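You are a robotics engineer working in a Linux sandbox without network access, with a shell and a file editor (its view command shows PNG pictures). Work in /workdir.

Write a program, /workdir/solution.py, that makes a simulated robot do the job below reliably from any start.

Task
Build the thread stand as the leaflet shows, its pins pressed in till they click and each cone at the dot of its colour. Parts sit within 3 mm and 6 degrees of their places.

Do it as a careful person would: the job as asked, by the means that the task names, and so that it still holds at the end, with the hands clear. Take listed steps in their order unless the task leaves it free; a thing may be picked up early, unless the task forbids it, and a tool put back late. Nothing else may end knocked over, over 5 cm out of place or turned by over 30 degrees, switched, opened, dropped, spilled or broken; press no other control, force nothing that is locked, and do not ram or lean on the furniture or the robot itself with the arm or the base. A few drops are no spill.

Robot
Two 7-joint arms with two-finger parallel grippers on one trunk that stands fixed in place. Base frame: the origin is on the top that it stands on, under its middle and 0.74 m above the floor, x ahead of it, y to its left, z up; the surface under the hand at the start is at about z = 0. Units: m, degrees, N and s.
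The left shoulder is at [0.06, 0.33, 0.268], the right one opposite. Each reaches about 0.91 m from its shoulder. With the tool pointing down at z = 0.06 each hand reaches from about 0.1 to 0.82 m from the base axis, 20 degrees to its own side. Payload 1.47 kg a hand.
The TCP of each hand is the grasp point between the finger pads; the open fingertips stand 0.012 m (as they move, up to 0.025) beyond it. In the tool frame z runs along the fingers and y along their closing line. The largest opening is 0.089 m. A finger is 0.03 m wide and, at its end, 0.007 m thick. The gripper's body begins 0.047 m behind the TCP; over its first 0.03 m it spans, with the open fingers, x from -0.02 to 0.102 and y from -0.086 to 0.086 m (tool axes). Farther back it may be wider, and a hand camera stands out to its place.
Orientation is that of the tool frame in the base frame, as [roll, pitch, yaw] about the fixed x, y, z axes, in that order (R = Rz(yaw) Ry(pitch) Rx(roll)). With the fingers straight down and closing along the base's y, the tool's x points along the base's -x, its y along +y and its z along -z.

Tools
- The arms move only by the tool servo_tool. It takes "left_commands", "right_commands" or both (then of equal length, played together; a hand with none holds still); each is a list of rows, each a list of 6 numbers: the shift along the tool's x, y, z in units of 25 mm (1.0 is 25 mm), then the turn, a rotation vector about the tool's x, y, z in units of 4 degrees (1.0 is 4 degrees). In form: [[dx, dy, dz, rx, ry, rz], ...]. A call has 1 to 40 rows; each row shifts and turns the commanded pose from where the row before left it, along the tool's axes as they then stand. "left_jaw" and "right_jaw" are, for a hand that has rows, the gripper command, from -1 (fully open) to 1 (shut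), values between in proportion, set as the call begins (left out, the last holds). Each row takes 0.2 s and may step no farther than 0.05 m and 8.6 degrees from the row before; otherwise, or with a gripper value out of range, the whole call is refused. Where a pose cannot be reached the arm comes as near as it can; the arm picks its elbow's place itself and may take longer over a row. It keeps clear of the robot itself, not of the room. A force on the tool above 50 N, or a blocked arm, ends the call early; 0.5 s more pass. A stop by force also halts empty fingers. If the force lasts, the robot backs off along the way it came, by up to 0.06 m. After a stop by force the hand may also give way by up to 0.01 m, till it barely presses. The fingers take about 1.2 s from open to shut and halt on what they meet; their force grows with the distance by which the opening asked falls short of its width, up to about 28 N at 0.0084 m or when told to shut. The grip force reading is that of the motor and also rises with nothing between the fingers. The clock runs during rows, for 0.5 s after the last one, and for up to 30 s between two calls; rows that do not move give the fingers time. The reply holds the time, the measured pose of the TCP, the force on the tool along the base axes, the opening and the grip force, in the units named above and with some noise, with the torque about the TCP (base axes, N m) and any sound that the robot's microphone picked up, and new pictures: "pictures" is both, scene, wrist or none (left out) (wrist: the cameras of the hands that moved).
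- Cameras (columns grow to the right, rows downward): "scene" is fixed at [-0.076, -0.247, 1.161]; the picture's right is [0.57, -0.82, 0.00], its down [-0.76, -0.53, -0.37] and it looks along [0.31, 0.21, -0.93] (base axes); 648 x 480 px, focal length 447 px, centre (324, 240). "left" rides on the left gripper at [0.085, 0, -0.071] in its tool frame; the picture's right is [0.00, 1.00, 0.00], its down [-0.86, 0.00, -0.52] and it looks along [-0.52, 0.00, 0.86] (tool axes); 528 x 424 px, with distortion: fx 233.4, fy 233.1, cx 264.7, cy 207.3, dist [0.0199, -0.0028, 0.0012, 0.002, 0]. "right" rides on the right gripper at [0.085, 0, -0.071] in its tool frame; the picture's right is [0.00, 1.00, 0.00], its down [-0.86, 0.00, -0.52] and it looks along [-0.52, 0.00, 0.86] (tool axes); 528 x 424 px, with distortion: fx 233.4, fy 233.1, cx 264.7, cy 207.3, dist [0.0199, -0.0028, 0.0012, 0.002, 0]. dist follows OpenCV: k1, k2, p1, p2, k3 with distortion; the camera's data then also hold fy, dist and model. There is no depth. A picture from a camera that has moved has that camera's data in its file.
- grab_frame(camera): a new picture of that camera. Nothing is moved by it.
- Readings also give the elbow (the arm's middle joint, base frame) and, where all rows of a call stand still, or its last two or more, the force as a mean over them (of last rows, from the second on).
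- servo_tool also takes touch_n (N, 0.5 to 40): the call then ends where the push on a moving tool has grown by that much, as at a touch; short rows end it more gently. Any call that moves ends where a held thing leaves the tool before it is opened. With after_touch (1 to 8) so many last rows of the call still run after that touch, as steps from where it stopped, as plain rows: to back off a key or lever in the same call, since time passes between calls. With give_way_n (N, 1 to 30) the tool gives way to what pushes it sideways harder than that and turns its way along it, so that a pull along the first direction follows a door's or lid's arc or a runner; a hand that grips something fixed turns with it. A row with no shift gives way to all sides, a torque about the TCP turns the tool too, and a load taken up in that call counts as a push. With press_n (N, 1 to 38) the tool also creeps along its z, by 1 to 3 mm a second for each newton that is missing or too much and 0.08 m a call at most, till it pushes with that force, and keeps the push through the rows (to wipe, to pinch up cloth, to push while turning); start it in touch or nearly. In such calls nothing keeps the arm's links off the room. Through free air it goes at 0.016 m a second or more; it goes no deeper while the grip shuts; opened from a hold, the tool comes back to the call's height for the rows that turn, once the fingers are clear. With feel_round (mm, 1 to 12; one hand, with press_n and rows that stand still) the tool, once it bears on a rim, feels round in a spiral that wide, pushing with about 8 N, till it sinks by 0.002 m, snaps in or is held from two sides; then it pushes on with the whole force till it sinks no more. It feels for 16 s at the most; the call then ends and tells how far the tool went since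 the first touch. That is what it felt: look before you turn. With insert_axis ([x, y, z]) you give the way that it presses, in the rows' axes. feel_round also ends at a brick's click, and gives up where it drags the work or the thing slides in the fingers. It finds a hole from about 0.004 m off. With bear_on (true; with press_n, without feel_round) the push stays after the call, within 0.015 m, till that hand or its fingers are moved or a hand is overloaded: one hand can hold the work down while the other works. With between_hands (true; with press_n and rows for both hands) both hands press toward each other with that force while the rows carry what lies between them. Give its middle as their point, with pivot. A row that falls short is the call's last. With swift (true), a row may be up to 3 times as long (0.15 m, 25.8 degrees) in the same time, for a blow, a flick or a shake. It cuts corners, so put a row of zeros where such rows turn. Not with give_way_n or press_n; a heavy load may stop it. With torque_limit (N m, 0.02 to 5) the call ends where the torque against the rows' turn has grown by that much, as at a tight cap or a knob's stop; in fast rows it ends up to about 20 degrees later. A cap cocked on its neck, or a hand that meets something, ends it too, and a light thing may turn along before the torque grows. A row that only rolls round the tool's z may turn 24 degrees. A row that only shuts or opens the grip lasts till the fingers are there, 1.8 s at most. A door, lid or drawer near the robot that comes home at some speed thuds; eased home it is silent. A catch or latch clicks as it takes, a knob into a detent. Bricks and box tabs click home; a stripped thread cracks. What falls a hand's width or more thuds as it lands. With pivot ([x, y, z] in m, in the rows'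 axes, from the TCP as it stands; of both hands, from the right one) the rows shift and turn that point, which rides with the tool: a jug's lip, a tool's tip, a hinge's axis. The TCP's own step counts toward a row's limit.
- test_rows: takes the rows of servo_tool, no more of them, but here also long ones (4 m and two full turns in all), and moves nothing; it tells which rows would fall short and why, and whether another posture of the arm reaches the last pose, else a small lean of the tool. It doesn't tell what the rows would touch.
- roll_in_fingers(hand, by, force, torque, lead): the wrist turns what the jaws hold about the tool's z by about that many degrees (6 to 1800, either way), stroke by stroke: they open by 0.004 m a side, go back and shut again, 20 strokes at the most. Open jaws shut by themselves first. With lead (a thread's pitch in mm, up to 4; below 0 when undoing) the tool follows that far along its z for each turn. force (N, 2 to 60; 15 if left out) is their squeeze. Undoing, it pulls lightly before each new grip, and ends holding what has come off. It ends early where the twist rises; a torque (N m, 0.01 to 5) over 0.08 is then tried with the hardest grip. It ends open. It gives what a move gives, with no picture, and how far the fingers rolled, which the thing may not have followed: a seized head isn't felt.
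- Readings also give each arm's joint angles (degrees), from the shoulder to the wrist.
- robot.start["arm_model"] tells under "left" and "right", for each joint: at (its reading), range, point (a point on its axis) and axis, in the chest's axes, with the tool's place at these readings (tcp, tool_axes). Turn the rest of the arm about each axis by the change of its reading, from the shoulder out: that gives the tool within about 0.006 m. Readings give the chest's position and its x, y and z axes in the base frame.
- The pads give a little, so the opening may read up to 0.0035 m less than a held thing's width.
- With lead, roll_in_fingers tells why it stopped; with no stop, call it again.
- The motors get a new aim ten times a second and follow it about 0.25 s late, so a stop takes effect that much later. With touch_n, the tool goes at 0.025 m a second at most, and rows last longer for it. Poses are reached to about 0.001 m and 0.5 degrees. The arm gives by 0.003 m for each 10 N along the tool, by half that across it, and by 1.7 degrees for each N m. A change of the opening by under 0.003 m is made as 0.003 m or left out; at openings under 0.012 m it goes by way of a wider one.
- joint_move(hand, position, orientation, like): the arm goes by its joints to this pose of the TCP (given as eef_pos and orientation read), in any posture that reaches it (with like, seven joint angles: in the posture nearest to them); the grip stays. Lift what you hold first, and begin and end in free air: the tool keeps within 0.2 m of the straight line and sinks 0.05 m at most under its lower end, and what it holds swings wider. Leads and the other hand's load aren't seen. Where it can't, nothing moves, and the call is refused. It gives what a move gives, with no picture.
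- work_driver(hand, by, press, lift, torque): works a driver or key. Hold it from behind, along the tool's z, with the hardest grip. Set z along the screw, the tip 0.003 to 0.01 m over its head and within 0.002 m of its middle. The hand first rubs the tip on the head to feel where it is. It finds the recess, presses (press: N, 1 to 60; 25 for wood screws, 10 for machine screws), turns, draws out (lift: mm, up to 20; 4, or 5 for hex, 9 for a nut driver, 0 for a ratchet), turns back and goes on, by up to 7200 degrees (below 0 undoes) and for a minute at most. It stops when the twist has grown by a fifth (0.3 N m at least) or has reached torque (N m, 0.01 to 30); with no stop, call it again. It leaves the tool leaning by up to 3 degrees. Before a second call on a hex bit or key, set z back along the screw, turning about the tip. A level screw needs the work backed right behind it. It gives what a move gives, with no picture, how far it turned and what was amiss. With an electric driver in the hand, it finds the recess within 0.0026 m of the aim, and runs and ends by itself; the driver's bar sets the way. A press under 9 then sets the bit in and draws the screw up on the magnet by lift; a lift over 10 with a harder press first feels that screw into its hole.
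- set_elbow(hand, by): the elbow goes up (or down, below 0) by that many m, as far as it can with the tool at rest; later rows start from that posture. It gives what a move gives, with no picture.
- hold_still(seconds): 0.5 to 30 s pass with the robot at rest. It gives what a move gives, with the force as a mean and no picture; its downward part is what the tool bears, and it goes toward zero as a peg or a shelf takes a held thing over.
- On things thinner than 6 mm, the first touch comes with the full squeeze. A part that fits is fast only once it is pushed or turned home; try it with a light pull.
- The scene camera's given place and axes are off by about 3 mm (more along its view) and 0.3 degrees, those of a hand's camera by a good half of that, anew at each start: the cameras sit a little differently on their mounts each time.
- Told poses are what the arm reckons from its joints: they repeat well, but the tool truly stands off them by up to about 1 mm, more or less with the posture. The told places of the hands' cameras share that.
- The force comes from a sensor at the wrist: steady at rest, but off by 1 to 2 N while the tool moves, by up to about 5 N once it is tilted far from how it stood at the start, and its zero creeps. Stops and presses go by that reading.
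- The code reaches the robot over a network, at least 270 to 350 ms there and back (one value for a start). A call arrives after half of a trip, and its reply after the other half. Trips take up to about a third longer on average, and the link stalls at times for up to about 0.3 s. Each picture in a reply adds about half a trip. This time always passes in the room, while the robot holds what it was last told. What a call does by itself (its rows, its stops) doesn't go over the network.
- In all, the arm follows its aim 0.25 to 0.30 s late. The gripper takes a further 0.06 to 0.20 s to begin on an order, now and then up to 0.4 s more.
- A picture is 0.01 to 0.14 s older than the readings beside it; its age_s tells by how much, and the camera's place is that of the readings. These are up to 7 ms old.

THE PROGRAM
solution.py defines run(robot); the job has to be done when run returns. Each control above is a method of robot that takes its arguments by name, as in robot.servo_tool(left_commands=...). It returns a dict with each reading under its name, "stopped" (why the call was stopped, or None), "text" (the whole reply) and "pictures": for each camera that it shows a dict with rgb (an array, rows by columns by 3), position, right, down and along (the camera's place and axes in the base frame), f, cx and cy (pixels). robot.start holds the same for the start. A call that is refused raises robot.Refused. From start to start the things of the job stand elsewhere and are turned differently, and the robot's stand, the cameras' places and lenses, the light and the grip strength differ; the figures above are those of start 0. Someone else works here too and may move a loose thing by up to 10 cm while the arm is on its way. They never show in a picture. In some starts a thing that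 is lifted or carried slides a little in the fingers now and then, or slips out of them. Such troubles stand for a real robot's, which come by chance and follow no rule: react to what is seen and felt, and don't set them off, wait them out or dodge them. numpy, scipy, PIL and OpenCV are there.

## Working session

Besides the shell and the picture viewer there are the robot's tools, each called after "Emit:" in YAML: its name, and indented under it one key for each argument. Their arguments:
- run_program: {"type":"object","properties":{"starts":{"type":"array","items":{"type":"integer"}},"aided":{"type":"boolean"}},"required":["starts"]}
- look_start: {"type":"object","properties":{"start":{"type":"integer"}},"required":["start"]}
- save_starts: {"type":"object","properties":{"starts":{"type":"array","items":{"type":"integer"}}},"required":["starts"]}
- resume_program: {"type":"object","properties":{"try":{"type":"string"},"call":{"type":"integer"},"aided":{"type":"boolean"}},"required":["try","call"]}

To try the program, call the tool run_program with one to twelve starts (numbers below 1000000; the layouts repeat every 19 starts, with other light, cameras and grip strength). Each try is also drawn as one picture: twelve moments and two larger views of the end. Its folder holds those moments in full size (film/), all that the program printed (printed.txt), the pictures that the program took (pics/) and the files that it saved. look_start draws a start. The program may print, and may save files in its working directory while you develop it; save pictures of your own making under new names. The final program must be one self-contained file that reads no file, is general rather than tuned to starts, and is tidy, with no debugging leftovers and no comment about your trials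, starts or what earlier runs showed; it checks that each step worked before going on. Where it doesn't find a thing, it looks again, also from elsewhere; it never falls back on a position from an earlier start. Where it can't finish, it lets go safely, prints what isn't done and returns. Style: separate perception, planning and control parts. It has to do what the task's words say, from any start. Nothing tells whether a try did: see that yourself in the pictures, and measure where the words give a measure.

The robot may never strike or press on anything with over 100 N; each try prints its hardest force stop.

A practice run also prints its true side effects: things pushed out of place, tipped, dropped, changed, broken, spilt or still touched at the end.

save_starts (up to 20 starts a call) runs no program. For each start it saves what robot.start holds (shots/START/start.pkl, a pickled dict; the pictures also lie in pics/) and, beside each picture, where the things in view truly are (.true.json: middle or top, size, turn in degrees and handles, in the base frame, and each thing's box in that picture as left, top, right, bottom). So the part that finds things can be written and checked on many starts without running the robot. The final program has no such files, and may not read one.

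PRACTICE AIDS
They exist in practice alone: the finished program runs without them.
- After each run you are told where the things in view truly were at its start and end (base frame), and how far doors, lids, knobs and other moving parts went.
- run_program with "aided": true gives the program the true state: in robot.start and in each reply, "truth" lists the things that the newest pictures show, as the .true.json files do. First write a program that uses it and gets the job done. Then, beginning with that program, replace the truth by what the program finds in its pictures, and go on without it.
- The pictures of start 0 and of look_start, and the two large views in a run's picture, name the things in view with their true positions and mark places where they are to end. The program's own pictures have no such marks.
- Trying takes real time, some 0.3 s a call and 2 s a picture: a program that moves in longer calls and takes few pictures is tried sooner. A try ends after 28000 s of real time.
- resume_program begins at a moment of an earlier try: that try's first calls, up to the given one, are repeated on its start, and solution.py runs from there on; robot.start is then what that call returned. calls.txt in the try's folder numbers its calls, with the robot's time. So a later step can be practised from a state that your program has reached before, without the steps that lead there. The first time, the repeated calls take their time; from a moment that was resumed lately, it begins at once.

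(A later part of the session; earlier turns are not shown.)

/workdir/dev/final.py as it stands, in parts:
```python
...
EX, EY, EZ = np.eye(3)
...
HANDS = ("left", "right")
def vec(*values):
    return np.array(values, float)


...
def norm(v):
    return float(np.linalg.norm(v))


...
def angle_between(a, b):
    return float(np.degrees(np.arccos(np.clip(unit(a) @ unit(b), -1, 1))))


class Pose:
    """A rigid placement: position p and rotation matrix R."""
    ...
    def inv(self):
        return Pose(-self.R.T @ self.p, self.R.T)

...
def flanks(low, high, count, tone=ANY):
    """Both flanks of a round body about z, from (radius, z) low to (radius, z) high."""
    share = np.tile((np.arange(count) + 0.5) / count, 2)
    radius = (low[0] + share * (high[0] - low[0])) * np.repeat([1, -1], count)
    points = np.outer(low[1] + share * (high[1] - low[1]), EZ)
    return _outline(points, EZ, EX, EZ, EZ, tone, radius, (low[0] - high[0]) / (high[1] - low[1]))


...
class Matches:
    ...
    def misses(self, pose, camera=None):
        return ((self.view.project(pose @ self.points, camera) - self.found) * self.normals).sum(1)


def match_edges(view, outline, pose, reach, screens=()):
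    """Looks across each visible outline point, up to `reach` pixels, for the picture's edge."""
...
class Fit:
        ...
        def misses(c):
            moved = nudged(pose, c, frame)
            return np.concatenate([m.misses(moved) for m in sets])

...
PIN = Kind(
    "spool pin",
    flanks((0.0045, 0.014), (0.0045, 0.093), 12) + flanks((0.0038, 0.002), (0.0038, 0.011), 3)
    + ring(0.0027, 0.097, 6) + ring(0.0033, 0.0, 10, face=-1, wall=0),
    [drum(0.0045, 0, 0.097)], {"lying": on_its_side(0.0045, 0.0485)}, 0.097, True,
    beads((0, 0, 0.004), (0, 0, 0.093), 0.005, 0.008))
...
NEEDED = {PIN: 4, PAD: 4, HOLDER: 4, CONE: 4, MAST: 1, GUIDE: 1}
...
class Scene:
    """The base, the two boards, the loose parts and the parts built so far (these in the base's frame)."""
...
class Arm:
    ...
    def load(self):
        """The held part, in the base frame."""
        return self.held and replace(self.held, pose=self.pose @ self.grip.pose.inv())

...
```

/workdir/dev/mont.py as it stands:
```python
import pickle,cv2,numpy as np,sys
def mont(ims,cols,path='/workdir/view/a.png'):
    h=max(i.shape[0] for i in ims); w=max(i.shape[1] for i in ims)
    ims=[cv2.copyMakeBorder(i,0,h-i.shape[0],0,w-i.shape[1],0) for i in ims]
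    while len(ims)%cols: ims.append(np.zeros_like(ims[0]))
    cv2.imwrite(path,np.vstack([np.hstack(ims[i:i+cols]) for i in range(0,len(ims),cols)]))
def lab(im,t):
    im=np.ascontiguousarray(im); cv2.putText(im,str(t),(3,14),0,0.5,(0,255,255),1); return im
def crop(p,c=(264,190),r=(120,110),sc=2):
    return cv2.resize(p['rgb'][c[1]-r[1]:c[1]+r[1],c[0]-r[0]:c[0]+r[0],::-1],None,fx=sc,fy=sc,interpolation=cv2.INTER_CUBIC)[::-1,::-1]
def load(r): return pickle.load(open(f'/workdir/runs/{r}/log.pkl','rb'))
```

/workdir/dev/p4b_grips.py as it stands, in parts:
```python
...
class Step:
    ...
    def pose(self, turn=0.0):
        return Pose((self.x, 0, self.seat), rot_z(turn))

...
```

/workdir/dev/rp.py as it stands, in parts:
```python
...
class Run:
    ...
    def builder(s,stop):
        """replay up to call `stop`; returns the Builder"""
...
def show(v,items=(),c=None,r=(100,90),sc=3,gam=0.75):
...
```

Emit:
run_program:
  starts: [38,40,43,44,48,50]
  aided: true

```text
start 38: the program ran to its end; ended at 1260 s after 575 calls; force stops 0; side effects: none; picture: runs/015_start38/film.png
truly, at the start (base frame, m): thread stand base middle [0.245, -0.028, 0.024], turned -18.0 degrees; felt pad middle [0.245, 0.32, 0.013], turned -90.0 degrees; cone holder middle [0.42, 0.365, 0.029], turned -90.0 degrees; blue overlocking cone middle [0.142, -0.42, 0.022], turned -78.0 degrees; felt pad middle [0.245, 0.21, 0.013], turned -90.0 degrees; cone holder middle [0.42, 0.298, 0.029], turned -90.0 degrees; green overlocking cone middle [0.375, -0.415, 0.064], turned -90.0 degrees; felt pad middle [0.333, 0.32, 0.013], turned -90.0 degrees; cone holder middle [0.474, 0.454, 0.02], turned -111.0 degrees; red overlocking cone middle [0.265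, -0.315, 0.064], turned -90.0 degrees; felt pad middle [0.333, 0.21, 0.013], turned -90.0 degrees; cone holder middle [0.42, 0.164, 0.029], turned -90.0 degrees; yellow overlocking cone middle [0.378, -0.345, 0.064], turned 93.0 degrees; guide mast middle [0.49, -0.385, 0.109], turned -90.0 degrees; thread guide middle [0.266, -0.526, 0.022], turned 18.0 degrees; spool pin middle [0.5, 0.365, 0.057], turned -90.0 degrees
truly, at the end (base frame, m): thread stand base middle [0.245, -0.028, 0.024], turned -18.0 degrees; blue overlocking cone middle [0.119, 0.021, 0.08], turned -23.0 degrees; felt pad middle [0.119, 0.021, 0.021], turned 72.0 degrees; green overlocking cone middle [0.194, -0.006, 0.08], turned -12.0 degrees; felt pad middle [0.299, -0.039, 0.021], turned 172.0 degrees; red overlocking cone middle [0.298, -0.041, 0.08], turned -67.0 degrees; felt pad middle [0.195, -0.004, 0.021], turned -58.0 degrees; yellow overlocking cone middle [0.372, -0.064, 0.08], turned 114.0 degrees; guide mast middle [0.246, -0.022, 0.117], turned -18.0 degrees; thread guide middle [0.246, -0.022, 0.214], turned 162.0 degrees; pin board middle [0.364, 0.265, 0.019], turned -90.0 degrees
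cone holder 2: a cone holder is not where it was
cone holder 2: it does not go all the way down
guide: the right arm has come to a posture that does not serve
The thread stand is built. cpu 133

start 40: the program ran to its end; ended at 290 s after 123 calls; force stops 0; side effects: none; picture: runs/015_start40/film.png
truly, at the start (base frame, m): thread stand base middle [0.282, -0.069, 0.024], turned 139.0 degrees; felt pad middle [0.245, 0.32, 0.013], turned -90.0 degrees; cone holder middle [0.42, 0.365, 0.029], turned -90.0 degrees; blue overlocking cone middle [0.205, -0.422, 0.064], turned 26.0 degrees; felt pad middle [0.245, 0.21, 0.013], turned -90.0 degrees; cone holder middle [0.494, 0.461, 0.02], turned -133.0 degrees; green overlocking cone middle [0.329, -0.419, 0.064], turned -59.0 degrees; felt pad middle [0.333, 0.32, 0.013], turned -90.0 degrees; cone holder middle [0.42, 0.231, 0.029], turned -90.0 degrees; red overlocking cone middle [0.256, -0.314, 0.064], turned -89.0 degrees; felt pad middle [0.333, 0.21, 0.013], turned -90.0 degrees; cone holder middle [0.42, 0.164, 0.029], turned -90.0 degrees; yellow overlocking cone middle [0.389, -0.329, 0.064], turned -136.0 degrees; guide mast middle [0.482, -0.38, 0.109], turned -89.0 degrees; thread guide middle [0.301, -0.59, 0.013], turned 9.0 degrees; spool pin middle [0.5, 0.365, 0.057], turned -90.0 degrees
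truly, at the end (base frame, m): thread stand base middle [0.282, -0.069, 0.024], turned 139.0 degrees; felt pad middle [0.244, 0.32, 0.013], turned -90.0 degrees; cone holder middle [0.419, 0.365, 0.029], turned -90.0 degrees; blue overlocking cone middle [0.205, -0.422, 0.064], turned 26.0 degrees; felt pad middle [0.244, 0.21, 0.013], turned -90.0 degrees; cone holder middle [0.494, 0.461, 0.02], turned -133.0 degrees; green overlocking cone middle [0.329, -0.419, 0.064], turned -59.0 degrees; felt pad middle [0.332, 0.32, 0.013], turned -90.0 degrees; cone holder middle [0.419, 0.231, 0.029], turned -90.0 degrees; red overlocking cone middle [0.256, -0.314, 0.064], turned -89.0 degrees; felt pad middle [0.332, 0.21, 0.013], turned -90.0 degrees; cone holder middle [0.419, 0.164, 0.029], turned -90.0 degrees; yellow overlocking cone middle [0.389, -0.329, 0.064], turned -136.0 degrees; guide mast middle [0.482, -0.38, 0.109], turned -89.0 degrees; thread guide middle [0.301, -0.59, 0.013], turned 9.0 degrees; spool pin middle [0.177, 0.016, 0.066], turned -122.0 degrees
felt pad 1: neither hand can get at a felt pad
felt pad 1: neither hand can get at a felt pad
felt pad 1: neither hand can get at a felt pad
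Giving up: 10 attempts at the felt pad 1 have failed. Not done: felt pad 1, felt pad 2, felt pad 3, felt pad 4 cpu 16

start 43: the program ran to its end; ended at 480 s after 206 calls; force stops 1, the hardest at 250 N; side effects: none; picture: runs/015_start43/film.png
truly, at the start (base frame, m): thread stand base middle [0.273, -0.044, 0.024], turned 15.0 degrees; felt pad middle [0.245, 0.32, 0.013], turned -90.0 degrees; cone holder middle [0.42, 0.365, 0.029], turned -90.0 degrees; blue overlocking cone middle [0.266, -0.428, 0.064], turned 119.0 degrees; felt pad middle [0.245, 0.21, 0.013], turned -90.0 degrees; cone holder middle [0.451, 0.505, 0.02], turned 170.0 degrees; green overlocking cone middle [0.356, -0.443, 0.064], turned -107.0 degrees; felt pad middle [0.333, 0.32, 0.013], turned -90.0 degrees; cone holder middle [0.42, 0.231, 0.029], turned -90.0 degrees; red overlocking cone middle [0.228, -0.186, 0.022], turned 0.0 degrees; felt pad middle [0.333, 0.21, 0.013], turned -90.0 degrees; cone holder middle [0.42, 0.164, 0.029], turned -90.0 degrees; yellow overlocking cone middle [0.386, -0.301, 0.064], turned -9.0 degrees; guide mast middle [0.49, -0.385, 0.109], turned -90.0 degrees; thread guide middle [0.365, -0.506, 0.023], turned 0.0 degrees; spool pin middle [0.5, 0.365, 0.057], turned -90.0 degrees
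truly, at the end (base frame, m): thread stand base middle [0.273, -0.044, 0.024], turned 15.0 degrees; felt pad middle [0.244, 0.32, 0.013], turned -90.0 degrees; cone holder middle [0.419, 0.365, 0.029], turned -90.0 degrees; blue overlocking cone middle [0.266, -0.428, 0.064], turned 119.0 degrees; felt pad middle [0.14, -0.073, 0.021], turned -155.0 degrees; cone holder middle [0.451, 0.505, 0.02], turned 170.0 degrees; green overlocking cone middle [0.356, -0.443, 0.064], turned -107.0 degrees; felt pad middle [0.325, -0.024, 0.021], turned 165.0 degrees; cone holder middle [0.42, 0.231, 0.029], turned -90.0 degrees; red overlocking cone middle [0.228, -0.186, 0.022], turned 0.0 degrees; felt pad middle [0.219, -0.052, 0.021], turned -116.0 degrees; cone holder middle [0.42, 0.164, 0.029], turned -90.0 degrees; yellow overlocking cone middle [0.386, -0.301, 0.064], turned -9.0 degrees; guide mast middle [0.49, -0.385, 0.109], turned -90.0 degrees; thread guide middle [0.365, -0.506, 0.023], turned 0.0 degrees; spool pin middle [0.401, -0.003, 0.066], turned -131.0 degrees
felt pad 4: neither hand can get at a felt pad
felt pad 4: neither hand can get at a felt pad
felt pad 4: neither hand can get at a felt pad
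Giving up: 10 attempts at the felt pad 4 have failed. Not done: felt pad 4, cone holder 1, cone holder 2, cone cpu 27

start 44: the program ran to its end; ended at 563 s after 248 calls; force stops 0; side effects: none; picture: runs/015_start44/film.png
truly, at the start (base frame, m): thread stand base middle [0.278, -0.123, 0.024], turned 79.0 degrees; felt pad middle [0.245, 0.27, 0.013], turned -90.0 degrees; cone holder middle [0.42, 0.315, 0.029], turned -90.0 degrees; blue overlocking cone middle [0.104, -0.479, 0.055], turned 7.0 degrees; felt pad middle [0.245, 0.16, 0.013], turned -90.0 degrees; cone holder middle [0.42, 0.248, 0.029], turned -90.0 degrees; green overlocking cone middle [0.308, -0.47, 0.064], turned 109.0 degrees; felt pad middle [0.333, 0.27, 0.013], turned -90.0 degrees; cone holder middle [0.428, 0.399, 0.02], turned 160.0 degrees; red overlocking cone middle [0.265, -0.365, 0.064], turned -90.0 degrees; felt pad middle [0.333, 0.16, 0.013], turned -90.0 degrees; cone holder middle [0.42, 0.114, 0.029], turned -90.0 degrees; yellow overlocking cone middle [0.396, -0.414, 0.064], turned -13.0 degrees; guide mast middle [0.49, -0.435, 0.109], turned -90.0 degrees; thread guide middle [0.365, -0.556, 0.023], turned 0.0 degrees; spool pin middle [0.5, 0.315, 0.057], turned -90.0 degrees
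truly, at the end (base frame, m): thread stand base middle [0.278, -0.123, 0.024], turned 79.0 degrees; felt pad middle [0.245, 0.27, 0.013], turned -90.0 degrees; cone holder middle [0.42, 0.315, 0.029], turned -90.0 degrees; blue overlocking cone middle [0.104, -0.479, 0.055], turned 7.0 degrees; felt pad middle [0.247, -0.254, 0.021], turned -176.0 degrees; green overlocking cone middle [0.308, -0.47, 0.064], turned 109.0 degrees; felt pad middle [0.282, -0.068, 0.021], turned -110.0 degrees; cone holder middle [0.428, 0.399, 0.02], turned 160.0 degrees; red overlocking cone middle [0.265, -0.365, 0.064], turned -90.0 degrees; felt pad middle [0.261, -0.177, 0.021], turned -151.0 degrees; cone holder middle [0.42, 0.114, 0.029], turned -90.0 degrees; yellow overlocking cone middle [0.396, -0.414, 0.064], turned -13.0 degrees; guide mast middle [0.49, -0.435, 0.109], turned -90.0 degrees; thread guide middle [0.365, -0.556, 0.023], turned 0.0 degrees; spool pin middle [0.297, 0.009, 0.066], turned -171.0 degrees; spool pin middle [0.282, -0.068, 0.065], turned -131.0 degrees
felt pad 4: neither hand can get at a felt pad
felt pad 4: neither hand can get at a felt pad
felt pad 4: neither hand can get at a felt pad
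Giving up: 10 attempts at the felt pad 4 have failed. Not done: felt pad 4, cone holder 1, cone holder 2, cone cpu 35

start 48: the program ran to its end; ended at 1154 s after 522 calls; force stops 0; side effects: none; picture: runs/015_start48/film.png
truly, at the start (base frame, m): thread stand base middle [0.254, -0.017, 0.024], turned -150.0 degrees; felt pad middle [0.195, 0.37, 0.013], turned -90.0 degrees; cone holder middle [0.442, 0.54, 0.02], turned 70.0 degrees; blue overlocking cone middle [0.201, -0.393, 0.064], turned 175.0 degrees; felt pad middle [0.195, 0.26, 0.013], turned -90.0 degrees; cone holder middle [0.37, 0.348, 0.029], turned -90.0 degrees; green overlocking cone middle [0.288, -0.382, 0.064], turned 29.0 degrees; felt pad middle [0.283, 0.37, 0.013], turned -90.0 degrees; cone holder middle [0.367, 0.497, 0.02], turned 133.0 degrees; felt pad middle [0.283, 0.26, 0.013], turned -90.0 degrees; cone holder middle [0.37, 0.214, 0.029], turned -90.0 degrees; yellow overlocking cone middle [0.331, -0.28, 0.064], turned -41.0 degrees; guide mast middle [0.436, -0.339, 0.109], turned -91.0 degrees; thread guide middle [0.309, -0.458, 0.023], turned -1.0 degrees; spool pin middle [0.45, 0.415, 0.057], turned -90.0 degrees; spool pin middle [0.45, 0.348, 0.057], turned -90.0 degrees
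truly, at the end (base frame, m): thread stand base middle [0.253, -0.017, 0.024], turned -150.0 degrees; felt pad middle [0.207, -0.049, 0.021], turned 38.0 degrees; blue overlocking cone middle [0.372, 0.044, 0.08], turned 26.0 degrees; felt pad middle [0.304, 0.006, 0.021], turned 121.0 degrees; green overlocking cone middle [0.305, 0.005, 0.08], turned 118.0 degrees; felt pad middle [0.139, -0.088, 0.021], turned -161.0 degrees; red overlocking cone middle [0.207, -0.049, 0.08], turned 142.0 degrees; felt pad middle [0.373, 0.045, 0.021], turned -122.0 degrees; yellow overlocking cone middle [0.137, -0.088, 0.08], turned 4.0 degrees; guide mast middle [0.256, -0.022, 0.117], turned 30.0 degrees; thread guide middle [0.256, -0.022, 0.214], turned 30.0 degrees; orange t-shirt middle [0.593, -0.011, 0.036], its own corners (two of the hem, then the upper outer ends) [[0.514, -0.015, 0.005], [0.586, -0.007, 0.005], [0.642, -0.109, 0.005], [0.538, 0.066, 0.005]], the middle of its top edge [0.677, -0.034, 0.009], 21% lying open; white washing tub middle [0.59, -0.02, 0.045], turned -90.0 degrees
spool pin 3: the pin has missed its hole
spool pin 3: the pin has missed its hole
cone 1: the cone has slipped out of the right hand
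The thread stand is built. cpu 47

start 50: the program ran to its end; ended at 1145 s after 520 calls; force stops 0; side effects: none; picture: runs/015_start50/film.png
truly, at the start (base frame, m): thread stand base middle [0.274, -0.051, 0.024], turned -164.0 degrees; felt pad middle [0.195, 0.37, 0.013], turned -90.0 degrees; cone holder middle [0.392, 0.494, 0.02], turned -148.0 degrees; blue overlocking cone middle [0.17, -0.332, 0.064], turned 0.0 degrees; felt pad middle [0.195, 0.26, 0.013], turned -90.0 degrees; cone holder middle [0.37, 0.348, 0.029], turned -90.0 degrees; green overlocking cone middle [0.288, -0.365, 0.064], turned 8.0 degrees; felt pad middle [0.283, 0.37, 0.013], turned -90.0 degrees; cone holder middle [0.37, 0.281, 0.029], turned -90.0 degrees; red overlocking cone middle [0.215, -0.261, 0.064], turned -89.0 degrees; felt pad middle [0.283, 0.26, 0.013], turned -90.0 degrees; cone holder middle [0.37, 0.214, 0.029], turned -90.0 degrees; yellow overlocking cone middle [0.356, -0.259, 0.064], turned -151.0 degrees; guide mast middle [0.441, -0.327, 0.109], turned -89.0 degrees; thread guide middle [0.318, -0.45, 0.023], turned 1.0 degrees; spool pin middle [0.45, 0.415, 0.057], turned -90.0 degrees
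truly, at the end (base frame, m): thread stand base middle [0.274, -0.051, 0.024], turned -164.0 degrees; felt pad middle [0.223, -0.072, 0.021], turned 146.0 degrees; blue overlocking cone middle [0.405, -0.019, 0.08], turned -86.0 degrees; felt pad middle [0.329, -0.042, 0.021], turned 147.0 degrees; green overlocking cone middle [0.329, -0.041, 0.08], turned 43.0 degrees; red overlocking cone middle [0.224, -0.07, 0.08], turned 71.0 degrees; felt pad middle [0.406, -0.019, 0.021], turned -100.0 degrees; yellow overlocking cone middle [0.147, -0.093, 0.08], turned -115.0 degrees; guide mast middle [0.275, -0.057, 0.117], turned 16.0 degrees; thread guide middle [0.275, -0.056, 0.214], turned 16.0 degrees; orange t-shirt middle [0.593, -0.011, 0.036], its own corners (two of the hem, then the upper outer ends) [[0.514, -0.015, 0.005], [0.586, -0.007, 0.005], [0.642, -0.109, 0.005], [0.538, 0.066, 0.005]], the middle of its top edge [0.677, -0.034, 0.009], 21% lying open; white washing tub middle [0.59, -0.02, 0.045], turned -90.0 degrees; cone board middle [0.316, -0.349, 0.02], turned -89.0 degrees
spool pin 2: the pin does not click
The thread stand is built. cpu 78
```

```bash
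cd /workdir; grep -v "^   " runs/015_start43/trace.txt | uniq -c | cut -c1-150; grep -n -i "stop\|force" runs/015_start43/calls.txt | head; dev/py <<'E'
R=Run('015_start43')
for i,(n,k,r) in enumerate(R.log):
    if isinstance(r,dict) and r.get('stopped') and 'touch' not in r['stopped']: print(i,n,r['stopped'][:150], r['left_eef_pos'], r['right_eef_pos'])
E
```

```text
      1 spool pin 1: done
      1 spool pin 2: done
      1 spool pin 3: done
      1 spool pin 4: done
      1 felt pad 1: done
      1 felt pad 2: done
      1 felt pad 3: done
      1 felt pad 4: the felt pad has slipped out of the left hand
      9 felt pad 4: neither hand can get at a felt pad
      1 Giving up: 10 attempts at the felt pad 4 have failed. Not done: felt pad 4, cone holder 1, cone holder 2, cone holder 3, cone holder 4, cone 1
51 servo_tool stopped in row 6 (left hand): the force on the tool changed by as much as was asked; the commanded pose now lies on the row's line, as far along as th [0.1434, -0.0726, 0.0851] [0.2302, -0.1847, 0.1287]
52 servo_tool stopped in row 3 (left hand): it sank and bears again, or is held from two sides; the commanded pose is now the measured one [0.1433, -0.0734, 0.0808] [0.2302, -0.1847, 0.1287]
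71 servo_tool stopped in row 6 (left hand): the force on the tool changed by as much as was asked; the commanded pose now lies on the row's line, as far along as th [0.2202, -0.0523, 0.0859] [0.3513, -0.106, 0.1292]
72 servo_tool stopped in row 6 (left hand): the force on the tool changed by as much as was asked; the commanded pose now lies on the row's line, as far along as th [0.2202, -0.0526, 0.081] [0.3513, -0.106, 0.1292]
94 servo_tool stopped in row 6 (left hand): the force on the tool changed by as much as was asked; the commanded pose now lies on the row's line, as far along as th [0.3283, -0.0213, 0.0853] [0.4124, -0.1361, 0.1296]
95 servo_tool stopped in row 6 (left hand): the force on the tool changed by as much as was asked; the commanded pose now lies on the row's line, as far along as th [0.3286, -0.022, 0.0807] [0.4124, -0.1361, 0.1296]
114 servo_tool stopped in row 6 (left hand): the force on the tool changed by as much as was asked; the commanded pose now lies on the row's line, as far along as th [0.4036, -0.0034, 0.0865] [0.4903, -0.1156, 0.1289]
115 servo_tool stopped in row 3 (left hand): it sank and bears again, or is held from two sides; the commanded pose is now the measured one [0.4013, -0.0024, 0.0806] [0.4903, -0.1156, 0.1289]
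140 joint_move stopped (right hand): the force on the tool passed its limit at 250 N (the readings are from after the stop); the commanded pose is now the measured o [0.1417, -0.0721, 0.1537] [-0.3675, -0.737, 0.2523]
176 servo_tool stopped in row 3 (left hand): the held thing left the tool; the commanded pose is now the measured one [0.3322, 0.3212, 0.0326] [0.0607, -0.1485, 0.1774]
200 servo_tool stopped in row 5 (left hand): the held thing left the tool; the commanded pose is now the measured one [0.2438, 0.3208, 0.1175] [0.2048, -0.0985, 0.2153]
```

```bash
cd /workdir; grep -c . /tmp/s1.txt; grep BAD /tmp/s1.txt | cut -c1-200
```

```text
120
BAD 9 L8 spool pin 4 lying [0.41 0.33 0.01] 6s neither hand can get at a spool pin | GIVE UP 10 attempts at the spool pin 4 have failed
BAD 16 L10 cone holder 1 lying [0.48 0.58 0.02] 12s neither hand can get at a cone holder | GIVE UP 10 attempts at the cone holder 1 have failed
BAD 31 L10 spool pin 1 lying [0.27 0.09 0.  ] 1s hand_over False | put_down spool pin lying | neither hand can get at a spool pin | GIVE UP 10 attempts at the spool pin 1 have failed
BAD 42 L1 cone holder 2 upside down [0.36 0.25 0.03] 441s hand_over False | put_down cone holder upside down | no grip on the cone holder serves | GIVE UP 10 attempts at the cone holder 2 have failed
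BAD 45 L17 cone holder 4 upside down [ 0.4  -0.01  0.02] 427s hand_over False | put_down cone holder upside down | no grip on the cone holder serves | GIVE UP 10 attempts at the cone holder 4 have fai
BAD 56 L6 spool pin 1 lying [ 0.32 -0.1   0.02] 2s hand_over False | put_down spool pin lying | neither hand can get at a spool pin | GIVE UP 10 attempts at the spool pin 1 have failed
BAD 57 L1 cone holder 2 upside down [ 0.39 -0.03  0.02] 391s hand_over False | put_down cone holder upside down | no grip on the cone holder serves | GIVE UP 10 attempts at the cone holder 2 have fail
BAD 93 L18 cone holder 4 upside down [0.35 0.04 0.02] 427s hand_over False | put_down cone holder upside down | no grip on the cone holder serves | GIVE UP 10 attempts at the cone holder 4 have failed
BAD 97 L2 cone holder 1 upside down [0.3  0.07 0.02] 408s hand_over False | put_down cone holder upside down | no grip on the cone holder serves | GIVE UP 10 attempts at the cone holder 1 have failed
BAD 103 L10 spool pin 3 lying [0.35 0.33 0.01] 6s neither hand can get at a spool pin | GIVE UP 10 attempts at the spool pin 3 have failed
BAD 110 L11 cone holder 3 upside down [ 0.3  -0.1   0.04] 419s hand_over False | put_down cone holder upside down | no grip on the cone holder serves | GIVE UP 10 attempts at the cone holder 3 have fa
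```

```bash
cd /workdir; dev/py <<'E'
R=Run('015_start43')
for i in range(135,146):
    n,k,r=R.log[i]
    print(i,n,k.get('hand'),np.array(k.get('position',[])),np.array(k.get('like',[])).round(), '->', (np.array(r['right_eef_pos']),np.array(r['right_joint angles']).round()) if isinstance(r,dict) else r[:80])
print(R.log[140][2]['text'][:600])
E
grep -n "#13[4-9]\|#14[0-9]" runs/015_start43/trace.txt | cut -c1-160; ls runs/015_start43/film | head -20
```

```text
135 joint_move right [ 0.07 -0.55  0.57] [  2. -71. -37.  94.  -0. 112.  69.] -> (array([ 0.07, -0.55,  0.57]), array([-34., -42., -47.,  92.,  25., 120.,  35.]))
136 joint_move right [ 0.04 -0.32  0.72] [ -4. -58. -27.  79.  46. 124.  16.] -> (array([ 0.04, -0.32,  0.72]), array([ -5., -57., -28.,  78.,  48., 125.,  15.]))
137 joint_move right [-0.1  -0.26  0.73] [ 11. -66. -17.  72.  57. 126.   6.] -> (array([-0.1 , -0.26,  0.73]), array([  9., -65., -19.,  72.,  60., 128.,   5.]))
138 joint_move right [-0.28 -0.29  0.67] [ 27. -74.  -7.  65.  68. 128.  -4.] -> (array([-0.28, -0.29,  0.67]), array([ 27., -74.,  -6.,  65.,  67., 128.,  -3.]))
139 joint_move right [-0.44 -0.6   0.4 ] [ 57. -89.  13.  52.  89. 132. -23.] -> (array([-0.43, -0.6 ,  0.4 ]), array([ 58., -90.,  15.,  52.,  87., 131., -23.]))
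140 joint_move right [-0.18 -0.84  0.06] [  87. -105.   33.   39.  111.  136.  -42.] -> (array([-0.37, -0.74,  0.25]), array([ 71., -96.,  25.,  46.,  96., 134., -31.]))
141 joint_move right [-0.37 -0.55  0.48] [ 84. -82.  36.  83.  61. 112.  17.] -> (array([-0.37, -0.55,  0.48]), array([ 86., -81.,  38.,  83.,  60., 111.,  18.]))
142 joint_move right [-0.28 -0.29  0.39] [ 98. -68.  48. 120.  27.  91.  65.] -> (array([-0.28, -0.29,  0.39]), array([ 98., -68.,  48., 120.,  27.,  91.,  64.]))
143 joint_move right [-0.02 -0.16  0.18] [111. -51.  57. 165.  -8.  77. 118.] -> (array([-0.02, -0.17,  0.18]), array([110., -52.,  59., 165.,  -6.,  77., 117.]))
144 servo_tool None [] [] -> (array([-0.02, -0.17,  0.18]), array([110., -52.,  59., 165.,  -6.,  77., 117.]))
145 servo_tool None [] [] -> (array([-0.02, -0.17,  0.18]), array([110., -52.,  59., 165.,  -6.,  77., 117.]))
time: 336.2
left_eef_pos: [0.1417, -0.0721, 0.1537]
left_orientation: [179.9, 0.1, 24.7]
left_force: [-0.2, -0.2, 0.2]
left_wrist_torque: [0.03, -0.02, 0.01]
left_opening: 0.0468
left_grip_force: 4.5
left_joint angles: [-50.3, -45.9, 101.4, 106.1, -131.6, -70.8, -119.8]
left_elbow: [-0.0391, 0.1299, 0.4639]
right_eef_pos: [-0.3675, -0.737, 0.2523]
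right_orientation: [141.4, 15.0, -140.9]
right_force: [0.7, 0.7, 1.2]
right_wrist_torque: [-0.19, 0.01, 0.03]
right_opening: 0.0888
right_grip_force: 0.0
right_joint angles: [70.8, -95.7, 24.8, 46.1, 96.0, 133.5, -30.9]
right_elbow: [-0.058, -0.6029,
96:   . #143 post_watcher [-167.5  -97.5  173.3]
97:   . #144 sight_base [-0.2  0.2 -1.1] s0.85/68
98:   . #145 sight_base [ 0.3  0.4 -0.1] s0.94/118
99:   . #145 refit_held felt pad d[-1.  -0.4  1.3] r[-0.2 -0.2 -0. ] foot[-1.1 -0.1 -1.3] s0.47/63 TRUE[-0.2 -0.8  0.6] t0
100:   . #145 sight_top [0.4 0.3 0. ]
101:   . #147 feel_to 5N left 0.4 z 0.1307 F[0.2, 0.3, 0.2] w0.0468 click
102:   . #148 feel_to 5N left -0.4 z 0.0679 F[0.2, 0.1, 0.1] w0.0468 click
00_0s.png
01_30s.png
02_52s.png
03_79s.png
04_108s.png
05_138s.png
06_165s.png
07_210s.png
08_262s.png
09_333s.png
10_395s.png
11_480s.png
```

View /workdir/start0/pics/000_scene.png

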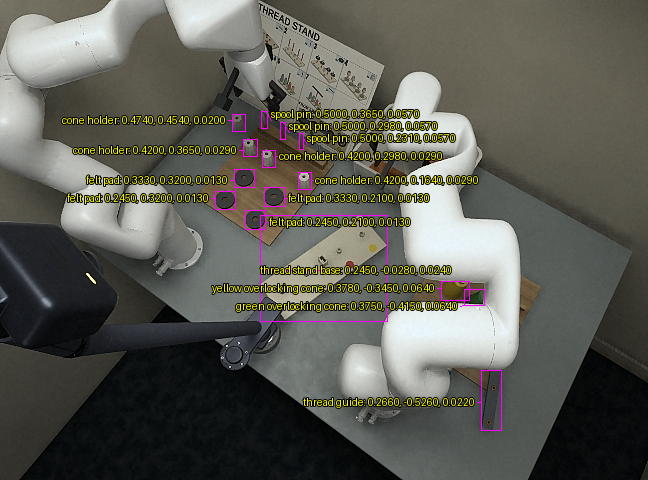

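View /workdir/runs/015_start43/film.png

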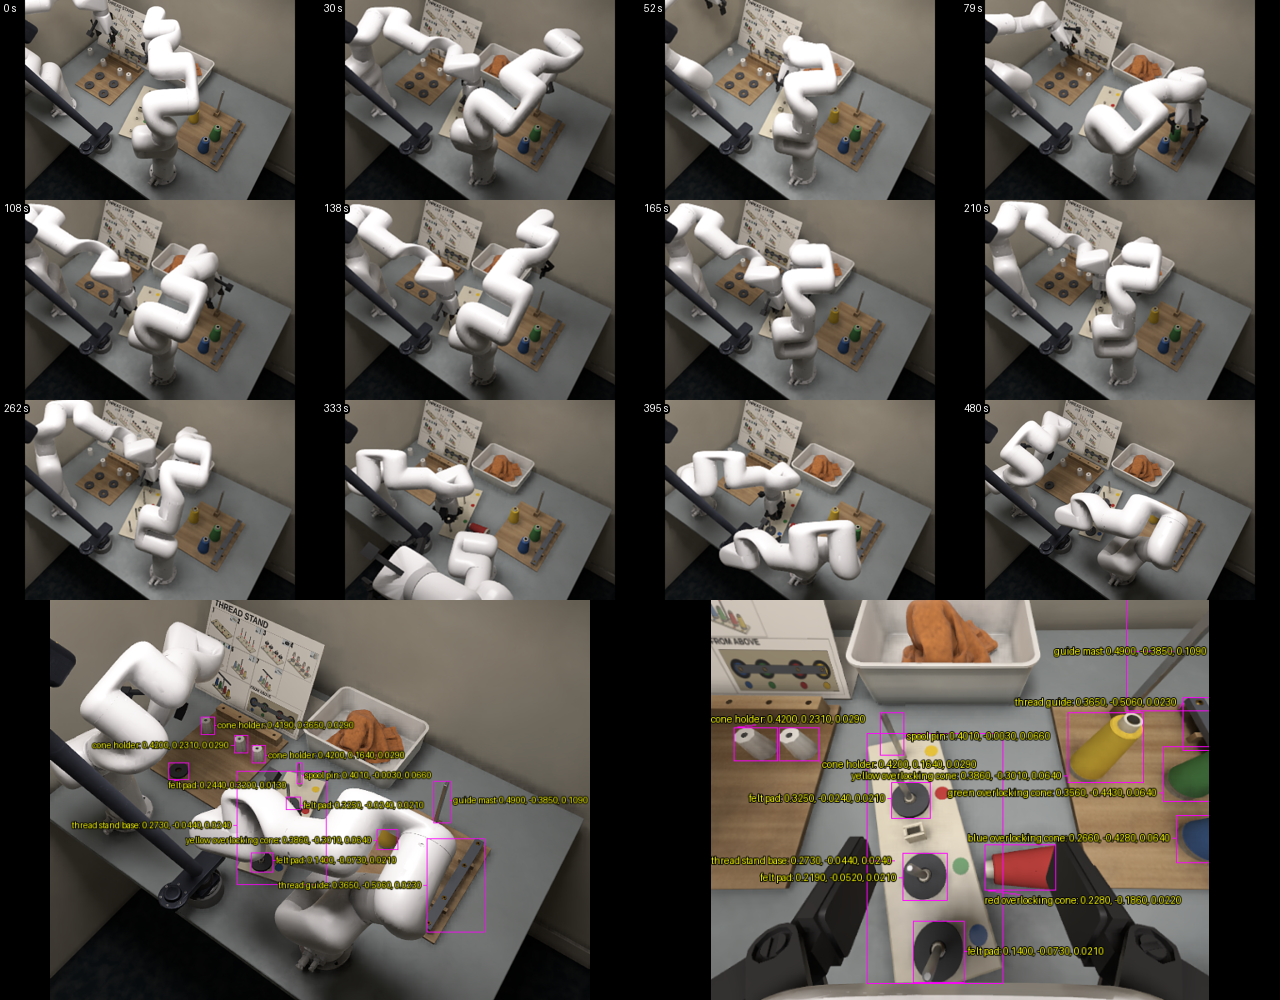

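```bash
cd /workdir; t() { grep -B$3 -m$4 "$2" runs/015_start$1/trace.txt | cut -c6-170; echo; }; t 48 "missed its hole" 9 2;  t 50 "does not click" 12 1; t 38 "all the way" 9 1; t 44 "pad 4: " 4 1; grep -h "spot felt" runs/015_start40/trace.txt | cut -c1-250
```

```text
#96 sight_base [-0.3 -1.1  0.2] s0.81/112
#96 refit_held spool pin d[-0.3  0.5  9.8] r[-0.1 -8.   0. ] foot[-0.8 -7.6 -9.3] s0.68/40
#98 sight_base [0.2 0.  0. ] s0.86/116
#99 sight_base [-0.6 -1.   0.2] s0.82/112
#99 refit_held spool pin d[ 2.2 -0.2  8.1] r[-0.3 -8.  -0.1] foot[-0.6 -3.9 -7.2] s0.66/40
#101 sight_base [-0.2 -0.3 -0.3] s0.87/116
#102 sight_base [-0.2 -0.9  0.3] s0.83/113
#102 refit_held spool pin d[-0.1  0.2  0.7] r[-0.4  0.9 -0.1] foot[ 0.7  0.8 -0.7] s0.53/37
#104 feel_to 5N left -0.1 z 0.0957 F[0.1, 0.1, -0.2] w0.009
 pin 3: the pin has missed its hole
#105 feel_to 30N left -0.3 z 0.2274 F[0.1, 0.2, -0.5] w0.009
#106 feel_to 30N left 0.0 z 0.1618 F[-1.2, 0.1, -0.4] w0.0889
#108 begin left cost 0.4 q[ -24.   -9.  -51.   57.    7.   70. -116.]
#109 sight_base [ 0.1  0.4 -0.4] s0.89/119
#112 post_watcher [ 113.  -194.8  130.2]
#113 sight_base [-0.1 -0.1 -0. ] s0.81/101
#114 sight_base [0.2 0.2 0.2] s0.86/152
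#114 refit_held spool pin d[ 0.9  0.1 -0.9] r[ 0.7 -0.4  0.2] foot[-0.1  0.6  1.1] s0.48/42
#116 feel_to 5N left -0.1 z 0.0947 F[0.3, 0.2, -0.4] w0.009
 pin 3: the pin has missed its hole

#67 post_watcher [  -0.9 -225.4  130.1]
#68 sight_base [-0.7  0.   0.4] s0.82/161
#69 sight_base [ 0.1 -0.4 -0.2] s0.80/165
#69 refit_held spool pin d[-0.1  0.7  9.9] r[-0.7 -7.8 -0. ] foot[-1.7 -7.  -9.4] s0.64/42
#71 sight_base [0.3 0.1 0.3] s0.84/155
#72 sight_base [-0.2 -0.4 -0.3] s0.82/167
#72 refit_held spool pin d[ 2.9  0.2 -2.8] r[ 0.7 -1.9  0.1] foot[0.  0.9 3.2] s0.67/37
#74 sight_base [0.  0.  0.3] s0.84/153
#75 sight_base [-0.2 -0.4 -0.2] s0.82/167
#75 refit_held spool pin d[ 2.3 -0.6 -9.5] r[-0.5 -1.1 -0.1] foot[-0.2 -0.3  9.8] s0.65/32
#78 feel_to 5N left 15.8 z 0.0918 F[-0.5, 0.0, -0.2] w0.0087
#79 feel_round the left tool went since the first touch: [-0.0039, 0.0049, -0.0146] | stopped in row 3 (left hand): it sank and bears again, or is held from
 pin 2: the pin does not click

FUSED joint_move it found no way there; nothing moved
#336 post_watcher [-195.2 -112.1  129.9]
#337 sight_base [ 0.1  0.1 -0.1] s0.86/71
#338 sight_base [-0.2  0.7 -0.4] s0.87/140
#338 refit_held cone holder d[ 0.3  0.5 -0.6] r[-0.3 -0.5 -0. ] foot[ 0.2 -0.6  0.6] s0.59/72 TRUE[ 0.6  1.4 -0.6] t0
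#338 sight_top [0. 0. 0.]
#340 feel_to 5N left 0.3 z 0.1474 F[-0.2, 0.2, 0.6] w0.0325 click
#341 feel_to 5N left 6.5 z 0.0736 F[0.0, -0.2, 1.5] w0.0325 click
#342 feel_to 12N left 6.5 z 0.0735 F[0.1, 0.1, 0.9] w0.0325 click
holder 2: it does not go all the way down

#247 sight_base [ 0.1  0.2 -0.8] s0.87/231
#248 sight_base [ 0.7  1.4 -0.7] s0.86/140
#248 sight_built felt pad 3v d[0.2 0.1 0.3] tilt 0.7 s0.76/126 TRUE[-0.9  0.4  0.8] t0
pad 3: done
pad 4: neither hand can get at a felt pad

   . #33 spot felt pad/st [244.7 208.2  11.3] s0.92/90; felt pad/st [333.1 318.7  11.3] s0.90/121; felt pad/st [333.2 208.4  11.6] s0.90/119; felt pad/st [244.9 318.4  12.4] s0.88/88
```

```bash
cd /workdir; grep -h "refit_held" runs/015_start*/trace.txt | awk '{print $4,$5}' | sed 's/ d.*//' | sort | uniq -c; grep -h "refit_held spool" runs/015_start{38,40,43,44}/trace.txt | cut -c6-130; dev/py <<'E'
R=Run('015_start48'); import final
S=[]
f=final.refit_held
def g(v,t,fr,*a):
    r=f(v,t,fr,*a); S.append((R.i,v,t,fr,r,a)); return r
final.refit_held=g
R.builder(100)
ims=[]
for i,V,t,fr,r,a in (S[1],S[2]):
    for v in V: ims.append(lab(show(v,[(PIN.outline,t.pose,(0,255,0)),(PIN.outline,r.pose,(0,0,255))],c=t.pose@vec(0,0,.025),r=(55,65),sc=3),i))
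mont(ims,4)
E
```

```text
     16 cone
     15 cone holder
     21 felt pad
      3 guide
      2 mast
     46 spool pin
#68 refit_held spool pin d[ -0.9  -0.9 -10.8] r[-0.3  0.3  0. ] foot[-0.5  0.7 10.8] s0.73/25
#71 refit_held spool pin d[ 2.2 -0.3  1. ] r[-1.  -3.2 -0. ] foot[-0.8 -0.5 -0.9] s0.66/31
#74 refit_held spool pin d[ 1.2 -0.3  0.5] r[-1.5 -1.2 -0.1] foot[-0.  -1.  -0.4] s0.64/29
#93 refit_held spool pin d[  0.9  -0.1 -10.7] r[-1.5  1.2  0. ] foot[ 1.1 -2.  10.7] s0.74/27
#96 refit_held spool pin d[1.1 0.4 2.5] r[ 0.5 -2.6  0. ] foot[-1.1  0.7 -2.5] s0.65/29
#99 refit_held spool pin d[-0.4 -0.4 -1.1] r[-0.3  1.1 -0. ] foot[ 0.6 -0.2  1.1] s0.64/27
#125 refit_held spool pin d[ 1.6  0.4 -1.8] r[ 0.2 -1.6  0. ] foot[ 0.1 -0.3  1.8] s0.76/33
#144 refit_held spool pin d[ 2.   0.2 -1.5] r[-0.5 -1.9 -0. ] foot[-0.  -0.7  1.5] s0.68/36 TRUE[-1.1  1.6 -1.7] t0
#53 refit_held spool pin d[-0.4 -0.2 -0.2] r[-0.1 -1.5 -0. ] foot[1.8 0.2 0.3] s0.75/34 TRUE[1.  0.6 0.5] t0
#75 refit_held spool pin d[-0.6 -0.6 -0.6] r[ 0.3 -1.5  0. ] foot[ 1.8 -1.2  0.6] s0.76/32 TRUE[1.  0.4 0.2] t0
#95 refit_held spool pin d[ 0.3 -0.5 -0.5] r[ 0.2 -1.7  0. ] foot[ 1.3 -0.4  0.5] s0.68/34
#115 refit_held spool pin d[-1.  -0.1  0.4] r[ 0.2 -0.6  0. ] foot[ 1.6  0.5 -0.4] s0.73/34 TRUE[0.9 0.6 0.3] t0
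#49 refit_held spool pin d[ 1.5  0.3 -1.7] r[-0.1 -1.7 -0. ] foot[0.  0.3 1.8] s0.64/31
#69 refit_held spool pin d[ 0.7  0.4 -0.7] r[ 0.  -1.2  0. ] foot[0.3 0.4 0.7] s0.71/34
#89 refit_held spool pin d[ 1.5 -0.2  0.1] r[-0.5 -2.8 -0. ] foot[ 0.9  0.7 -0.1] s0.71/33
#92 refit_held spool pin d[ 1.1 -0.1 -0.5] r[-0.5 -0.9 -0. ] foot[-0.4  0.3  0.5] s0.73/35
#112 refit_held spool pin d[ 0.4 -0.1 -0.4] r[-0.1 -1.  -0. ] foot[0.5 0.1 0.4] s0.77/32 TRUE[-0.4  0.1 -1.2] t0
#48 refit_held spool pin d[ 0.   1.1 -8.6] r[ 0.8 -0.5  0. ] foot[-0.   0.6  8.6] s0.72/29
#51 refit_held spool pin d[0.2 0.9 0.7] r[ 0.8 -0.5  0. ] foot[ 0.1  0.3 -0.7] s0.83/27
#70 refit_held spool pin d[ 1.3 -1.1 -9. ] r[-1.  -1.5 -0. ] foot[ 0.2 -0.   9. ] s0.72/28
#73 refit_held spool pin d[-0.9  1.1  8.7] r[1.  0.2 0. ] foot[ 0.1  0.4 -8.7] s0.74/34
#76 refit_held spool pin d[ 0.  0. -0.] r[ 0.1 -0.   0. ] foot[ 0.  -0.   0.1] s0.72/36
#102 refit_held spool pin d[ 1.1 -0.1 -1.7] r[-0.  -1.8 -0. ] foot[0.1 0.5 1.8] s0.75/34
#137 refit_held spool pin d[-0.4 -0.3 -9.6] r[-0.4  0.2  0. ] foot[-0.   0.2  9.6] s0.76/25 TRUE[ -0.5   0.5 -10. ] t0
#140 refit_held spool pin d[-0.6 -0.9 -0.2] r[-0.6  1.   0. ] foot[ 0.3 -0.4  0.2] s0.72/29 TRUE[ -1.8  -0.5 -10.1] t0
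```

View /workdir/view/a.png

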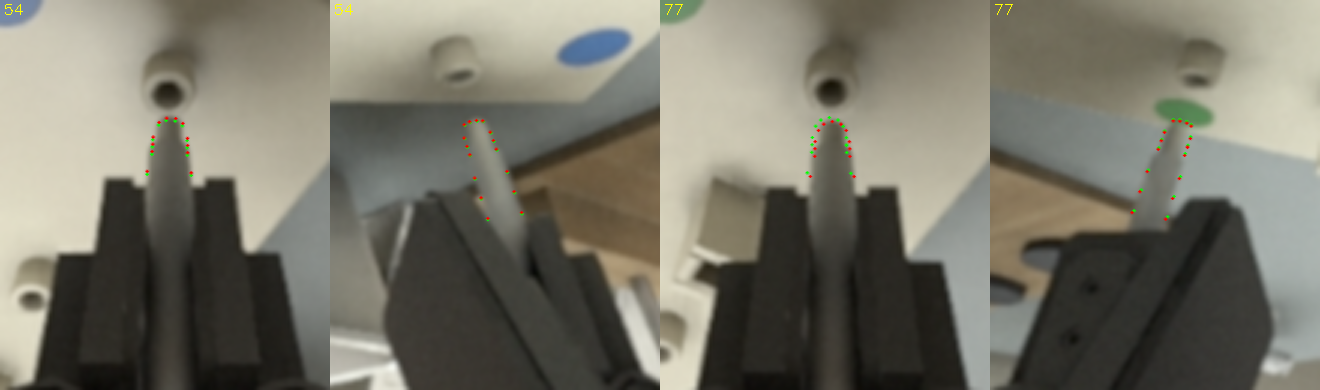

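```bash
cd /workdir; dev/py <<'E'
import final
ims=[]
for name,stop in (('015_start48',96),('015_start50',69),('015_start38',68),('015_start44',137)):
    R=Run(name); S=[]
    f=final.refit_held
    def g(v,t,fr,*a):
        r=f(v,t,fr,*a); S.append((R.i,v,t,fr,r,a)); return r
    final.refit_held=g
    try: R.builder(stop)
    except AssertionError as e: print(e)
    final.refit_held=f
    i,V,t,fr,r,a=S[-1]
    pickle.dump(S,open(f'/tmp/held_{name}.pkl','wb'))
    for v in V: ims.append(lab(show(v,[(PIN.outline,t.pose,(0,255,0)),(PIN.outline,r.pose,(0,0,255))],c=t.pose@vec(0,0,.025),r=(55,55),sc=3),i))
mont(ims,4)
E
```

```text
(no output)
```

View /workdir/view/a.png

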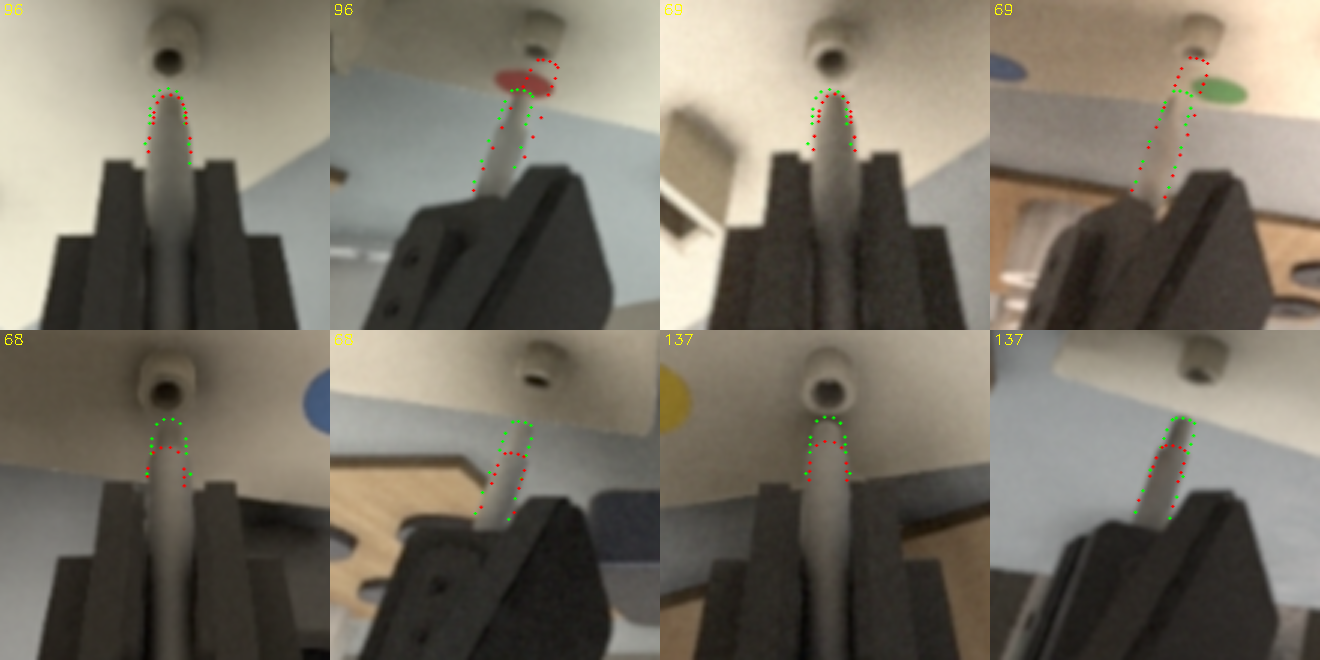

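```bash
cd /workdir; dev/py <<'E'
# true motion of held things in the tool frame, from aided logs
import itertools
for d in sorted(glob.glob('/workdir/runs/013_*')+glob.glob('/workdir/runs/015_*')):
    L=pickle.load(open(d+'/log.pkl','rb')); prev={}
    for i,(n,k,r) in enumerate(L):
        if not isinstance(r,dict): continue
        for h in HANDS:
            if r[h+'_grip_force']<0.8 or r[h+'_opening']>0.08: prev.pop(h,None); continue
            if not r['pictures']: continue
            T=r.get('truth') or []; T=T.get('things',T) if isinstance(T,dict) else T
            P=Pose(r[h+'_eef_pos'],Rotation.from_euler('xyz',r[h+'_orientation'],degrees=True).as_matrix())
            T=[t for t in T if norm(P.inv()@vec(*t['centre'])-vec(0,0,.03))<0.06 and t['centre'][2]>0.085 and any(w in t['name'] for w in('pin','pad','cone','mast','guide')) and 'board' not in t['name']]
            if not T: continue
            t=min(T,key=lambda t:norm(P.inv()@vec(*t['centre'])-vec(0,0,.02))); c=P.inv()@vec(*t['centre'])
            if h not in prev and t['tilt']>=2 or h in prev and (abs(t['tilt']-prev[h][1])>=2 or norm(c-prev[h][0])>.0025) and prev[h][2]==t['name']:
                print(d[-8:],i,t['name'][-8:],(c*1e3).round(),t['tilt'],'lean',round(angle_between(P.axis,-EZ)),'before',(prev[h][0]*1e3).round() if h in prev else None)
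            prev[h]=(c,t['tilt'],t['name'])
E
```

```text
_start39 281 ing cone [-1. -0. 40.] 2 lean 0 before None
_start44 126 pool pin [ 0. -0. 14.] 3 lean 0 before [ 1. -0. 15.]
_start48 253 ing cone [-3.  1. 41.] 5 lean 0 before None
_start48 334 ide mast [-1.  0. 63.] 1 lean 0 before [-1. -0. 68.]
_start38 345 e holder [ 0.  0. 25.] 1 lean 1 before [ 1. -1. 21.]
_start38 421 ing cone [-20.  -0.  19.] 52 lean 52 before None
_start48 445 ing cone [-0. -1. 42.] 2 lean 0 before None
_start50 159 pool pin [-1.  0. 15.] 2 lean 2 before [-0.  1. 15.]
_start50 231 felt pad [-1.  1. 20.] 2 lean 2 before [-1. -0. 20.]
_start50 390 ing cone [12.  0. 37.] 2 lean 32 before [13. -0. 37.]
_start50 436 ing cone [ 2. -0. 40.] 6 lean 0 before None
_start50 442 ing cone [ 3. -1. 39.] 3 lean 9 before [ 3. -1. 39.]
```

```bash
cd /workdir; cat > dev/grab.py <<'E'
from rp import *
import final
for name in sys.argv[1:]:
    R=Run(name); S=[]; Bt=[]
    f=final.refit_held; sb=Scene.sight_built
    def g(v,t,fr,*a):
        r=f(v,t,fr,*a); S.append((R.i,v,t,fr,r,a)); return r
    final.refit_held=g
    try: R.builder(10**6)
    except AssertionError as e: print(name,e)
    final.refit_held=f
    for s in S:
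        for v in s[1]: v.rgb=v.rgb.astype(np.float16); v.hidden_beyond=v.hidden_beyond.astype(np.float16)
    pickle.dump(S,open(f'/tmp/held_{name}.pkl','wb')); print(name,len(S))
E
cd dev; (python3 grab.py 015_start38 015_start40 015_start43 & python3 grab.py 015_start44 015_start48 015_start50; wait); cp -r /workdir/dev/final.py /workdir/dev/final015.py
cat > heldset.py <<'E'
from rp import *
def heldset(kind=None):
    for f in sorted(glob.glob('/tmp/held_*.pkl')):
        last=None
        for i,V,t,fr,r,a in pickle.load(open(f,'rb')):
            k=[x for x in NEEDED if x.name==t.kind.name][0]; first=last is None or i-last>7; last=i
            if first and kind in (None,k):
                for v in V: v.rgb=v.rgb.astype(np.float32); v.hidden_beyond=v.hidden_beyond.astype(np.float32)
                yield f[-6:-4]+f'#{i}',V,replace(t,kind=k),fr,(a[0] if a else ())
E
python3 - <<'E'
from heldset import *
prof=[]
for n,V,t,fr,sc in heldset(PIN):
    out=[]
    for v in V:
        row=[]
        for z in (0.001,0.003,0.006,0.009,0.011,0.014,0.018,0.024):
            ol=flanks((0.0038,z-.0005),(0.0038,z+.0005),1); m=match_edges(v,ol,t.pose,3)
            d=norm(t.pose@vec(0,0,z)-v.pose.p)
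            row.append(3.8-m.misses(t.pose).mean()*d/233*1e3 if m and len(m.weights)==2 and m.weights.min()>.5 else np.nan)
        out.append(row)
    prof.append(out)
print(np.nanmedian(np.array(prof),0),len(prof))
E
```

```text
015_start44 11
015_start48 25
015_start50 26
015_start38 29
015_start40 4
015_start43 8
[[2.77 2.89 3.03 3.86 4.15 4.31 4.32 4.25]
 [2.36 2.53 2.56 2.78 4.07 4.47 4.5  4.55]] 27
```

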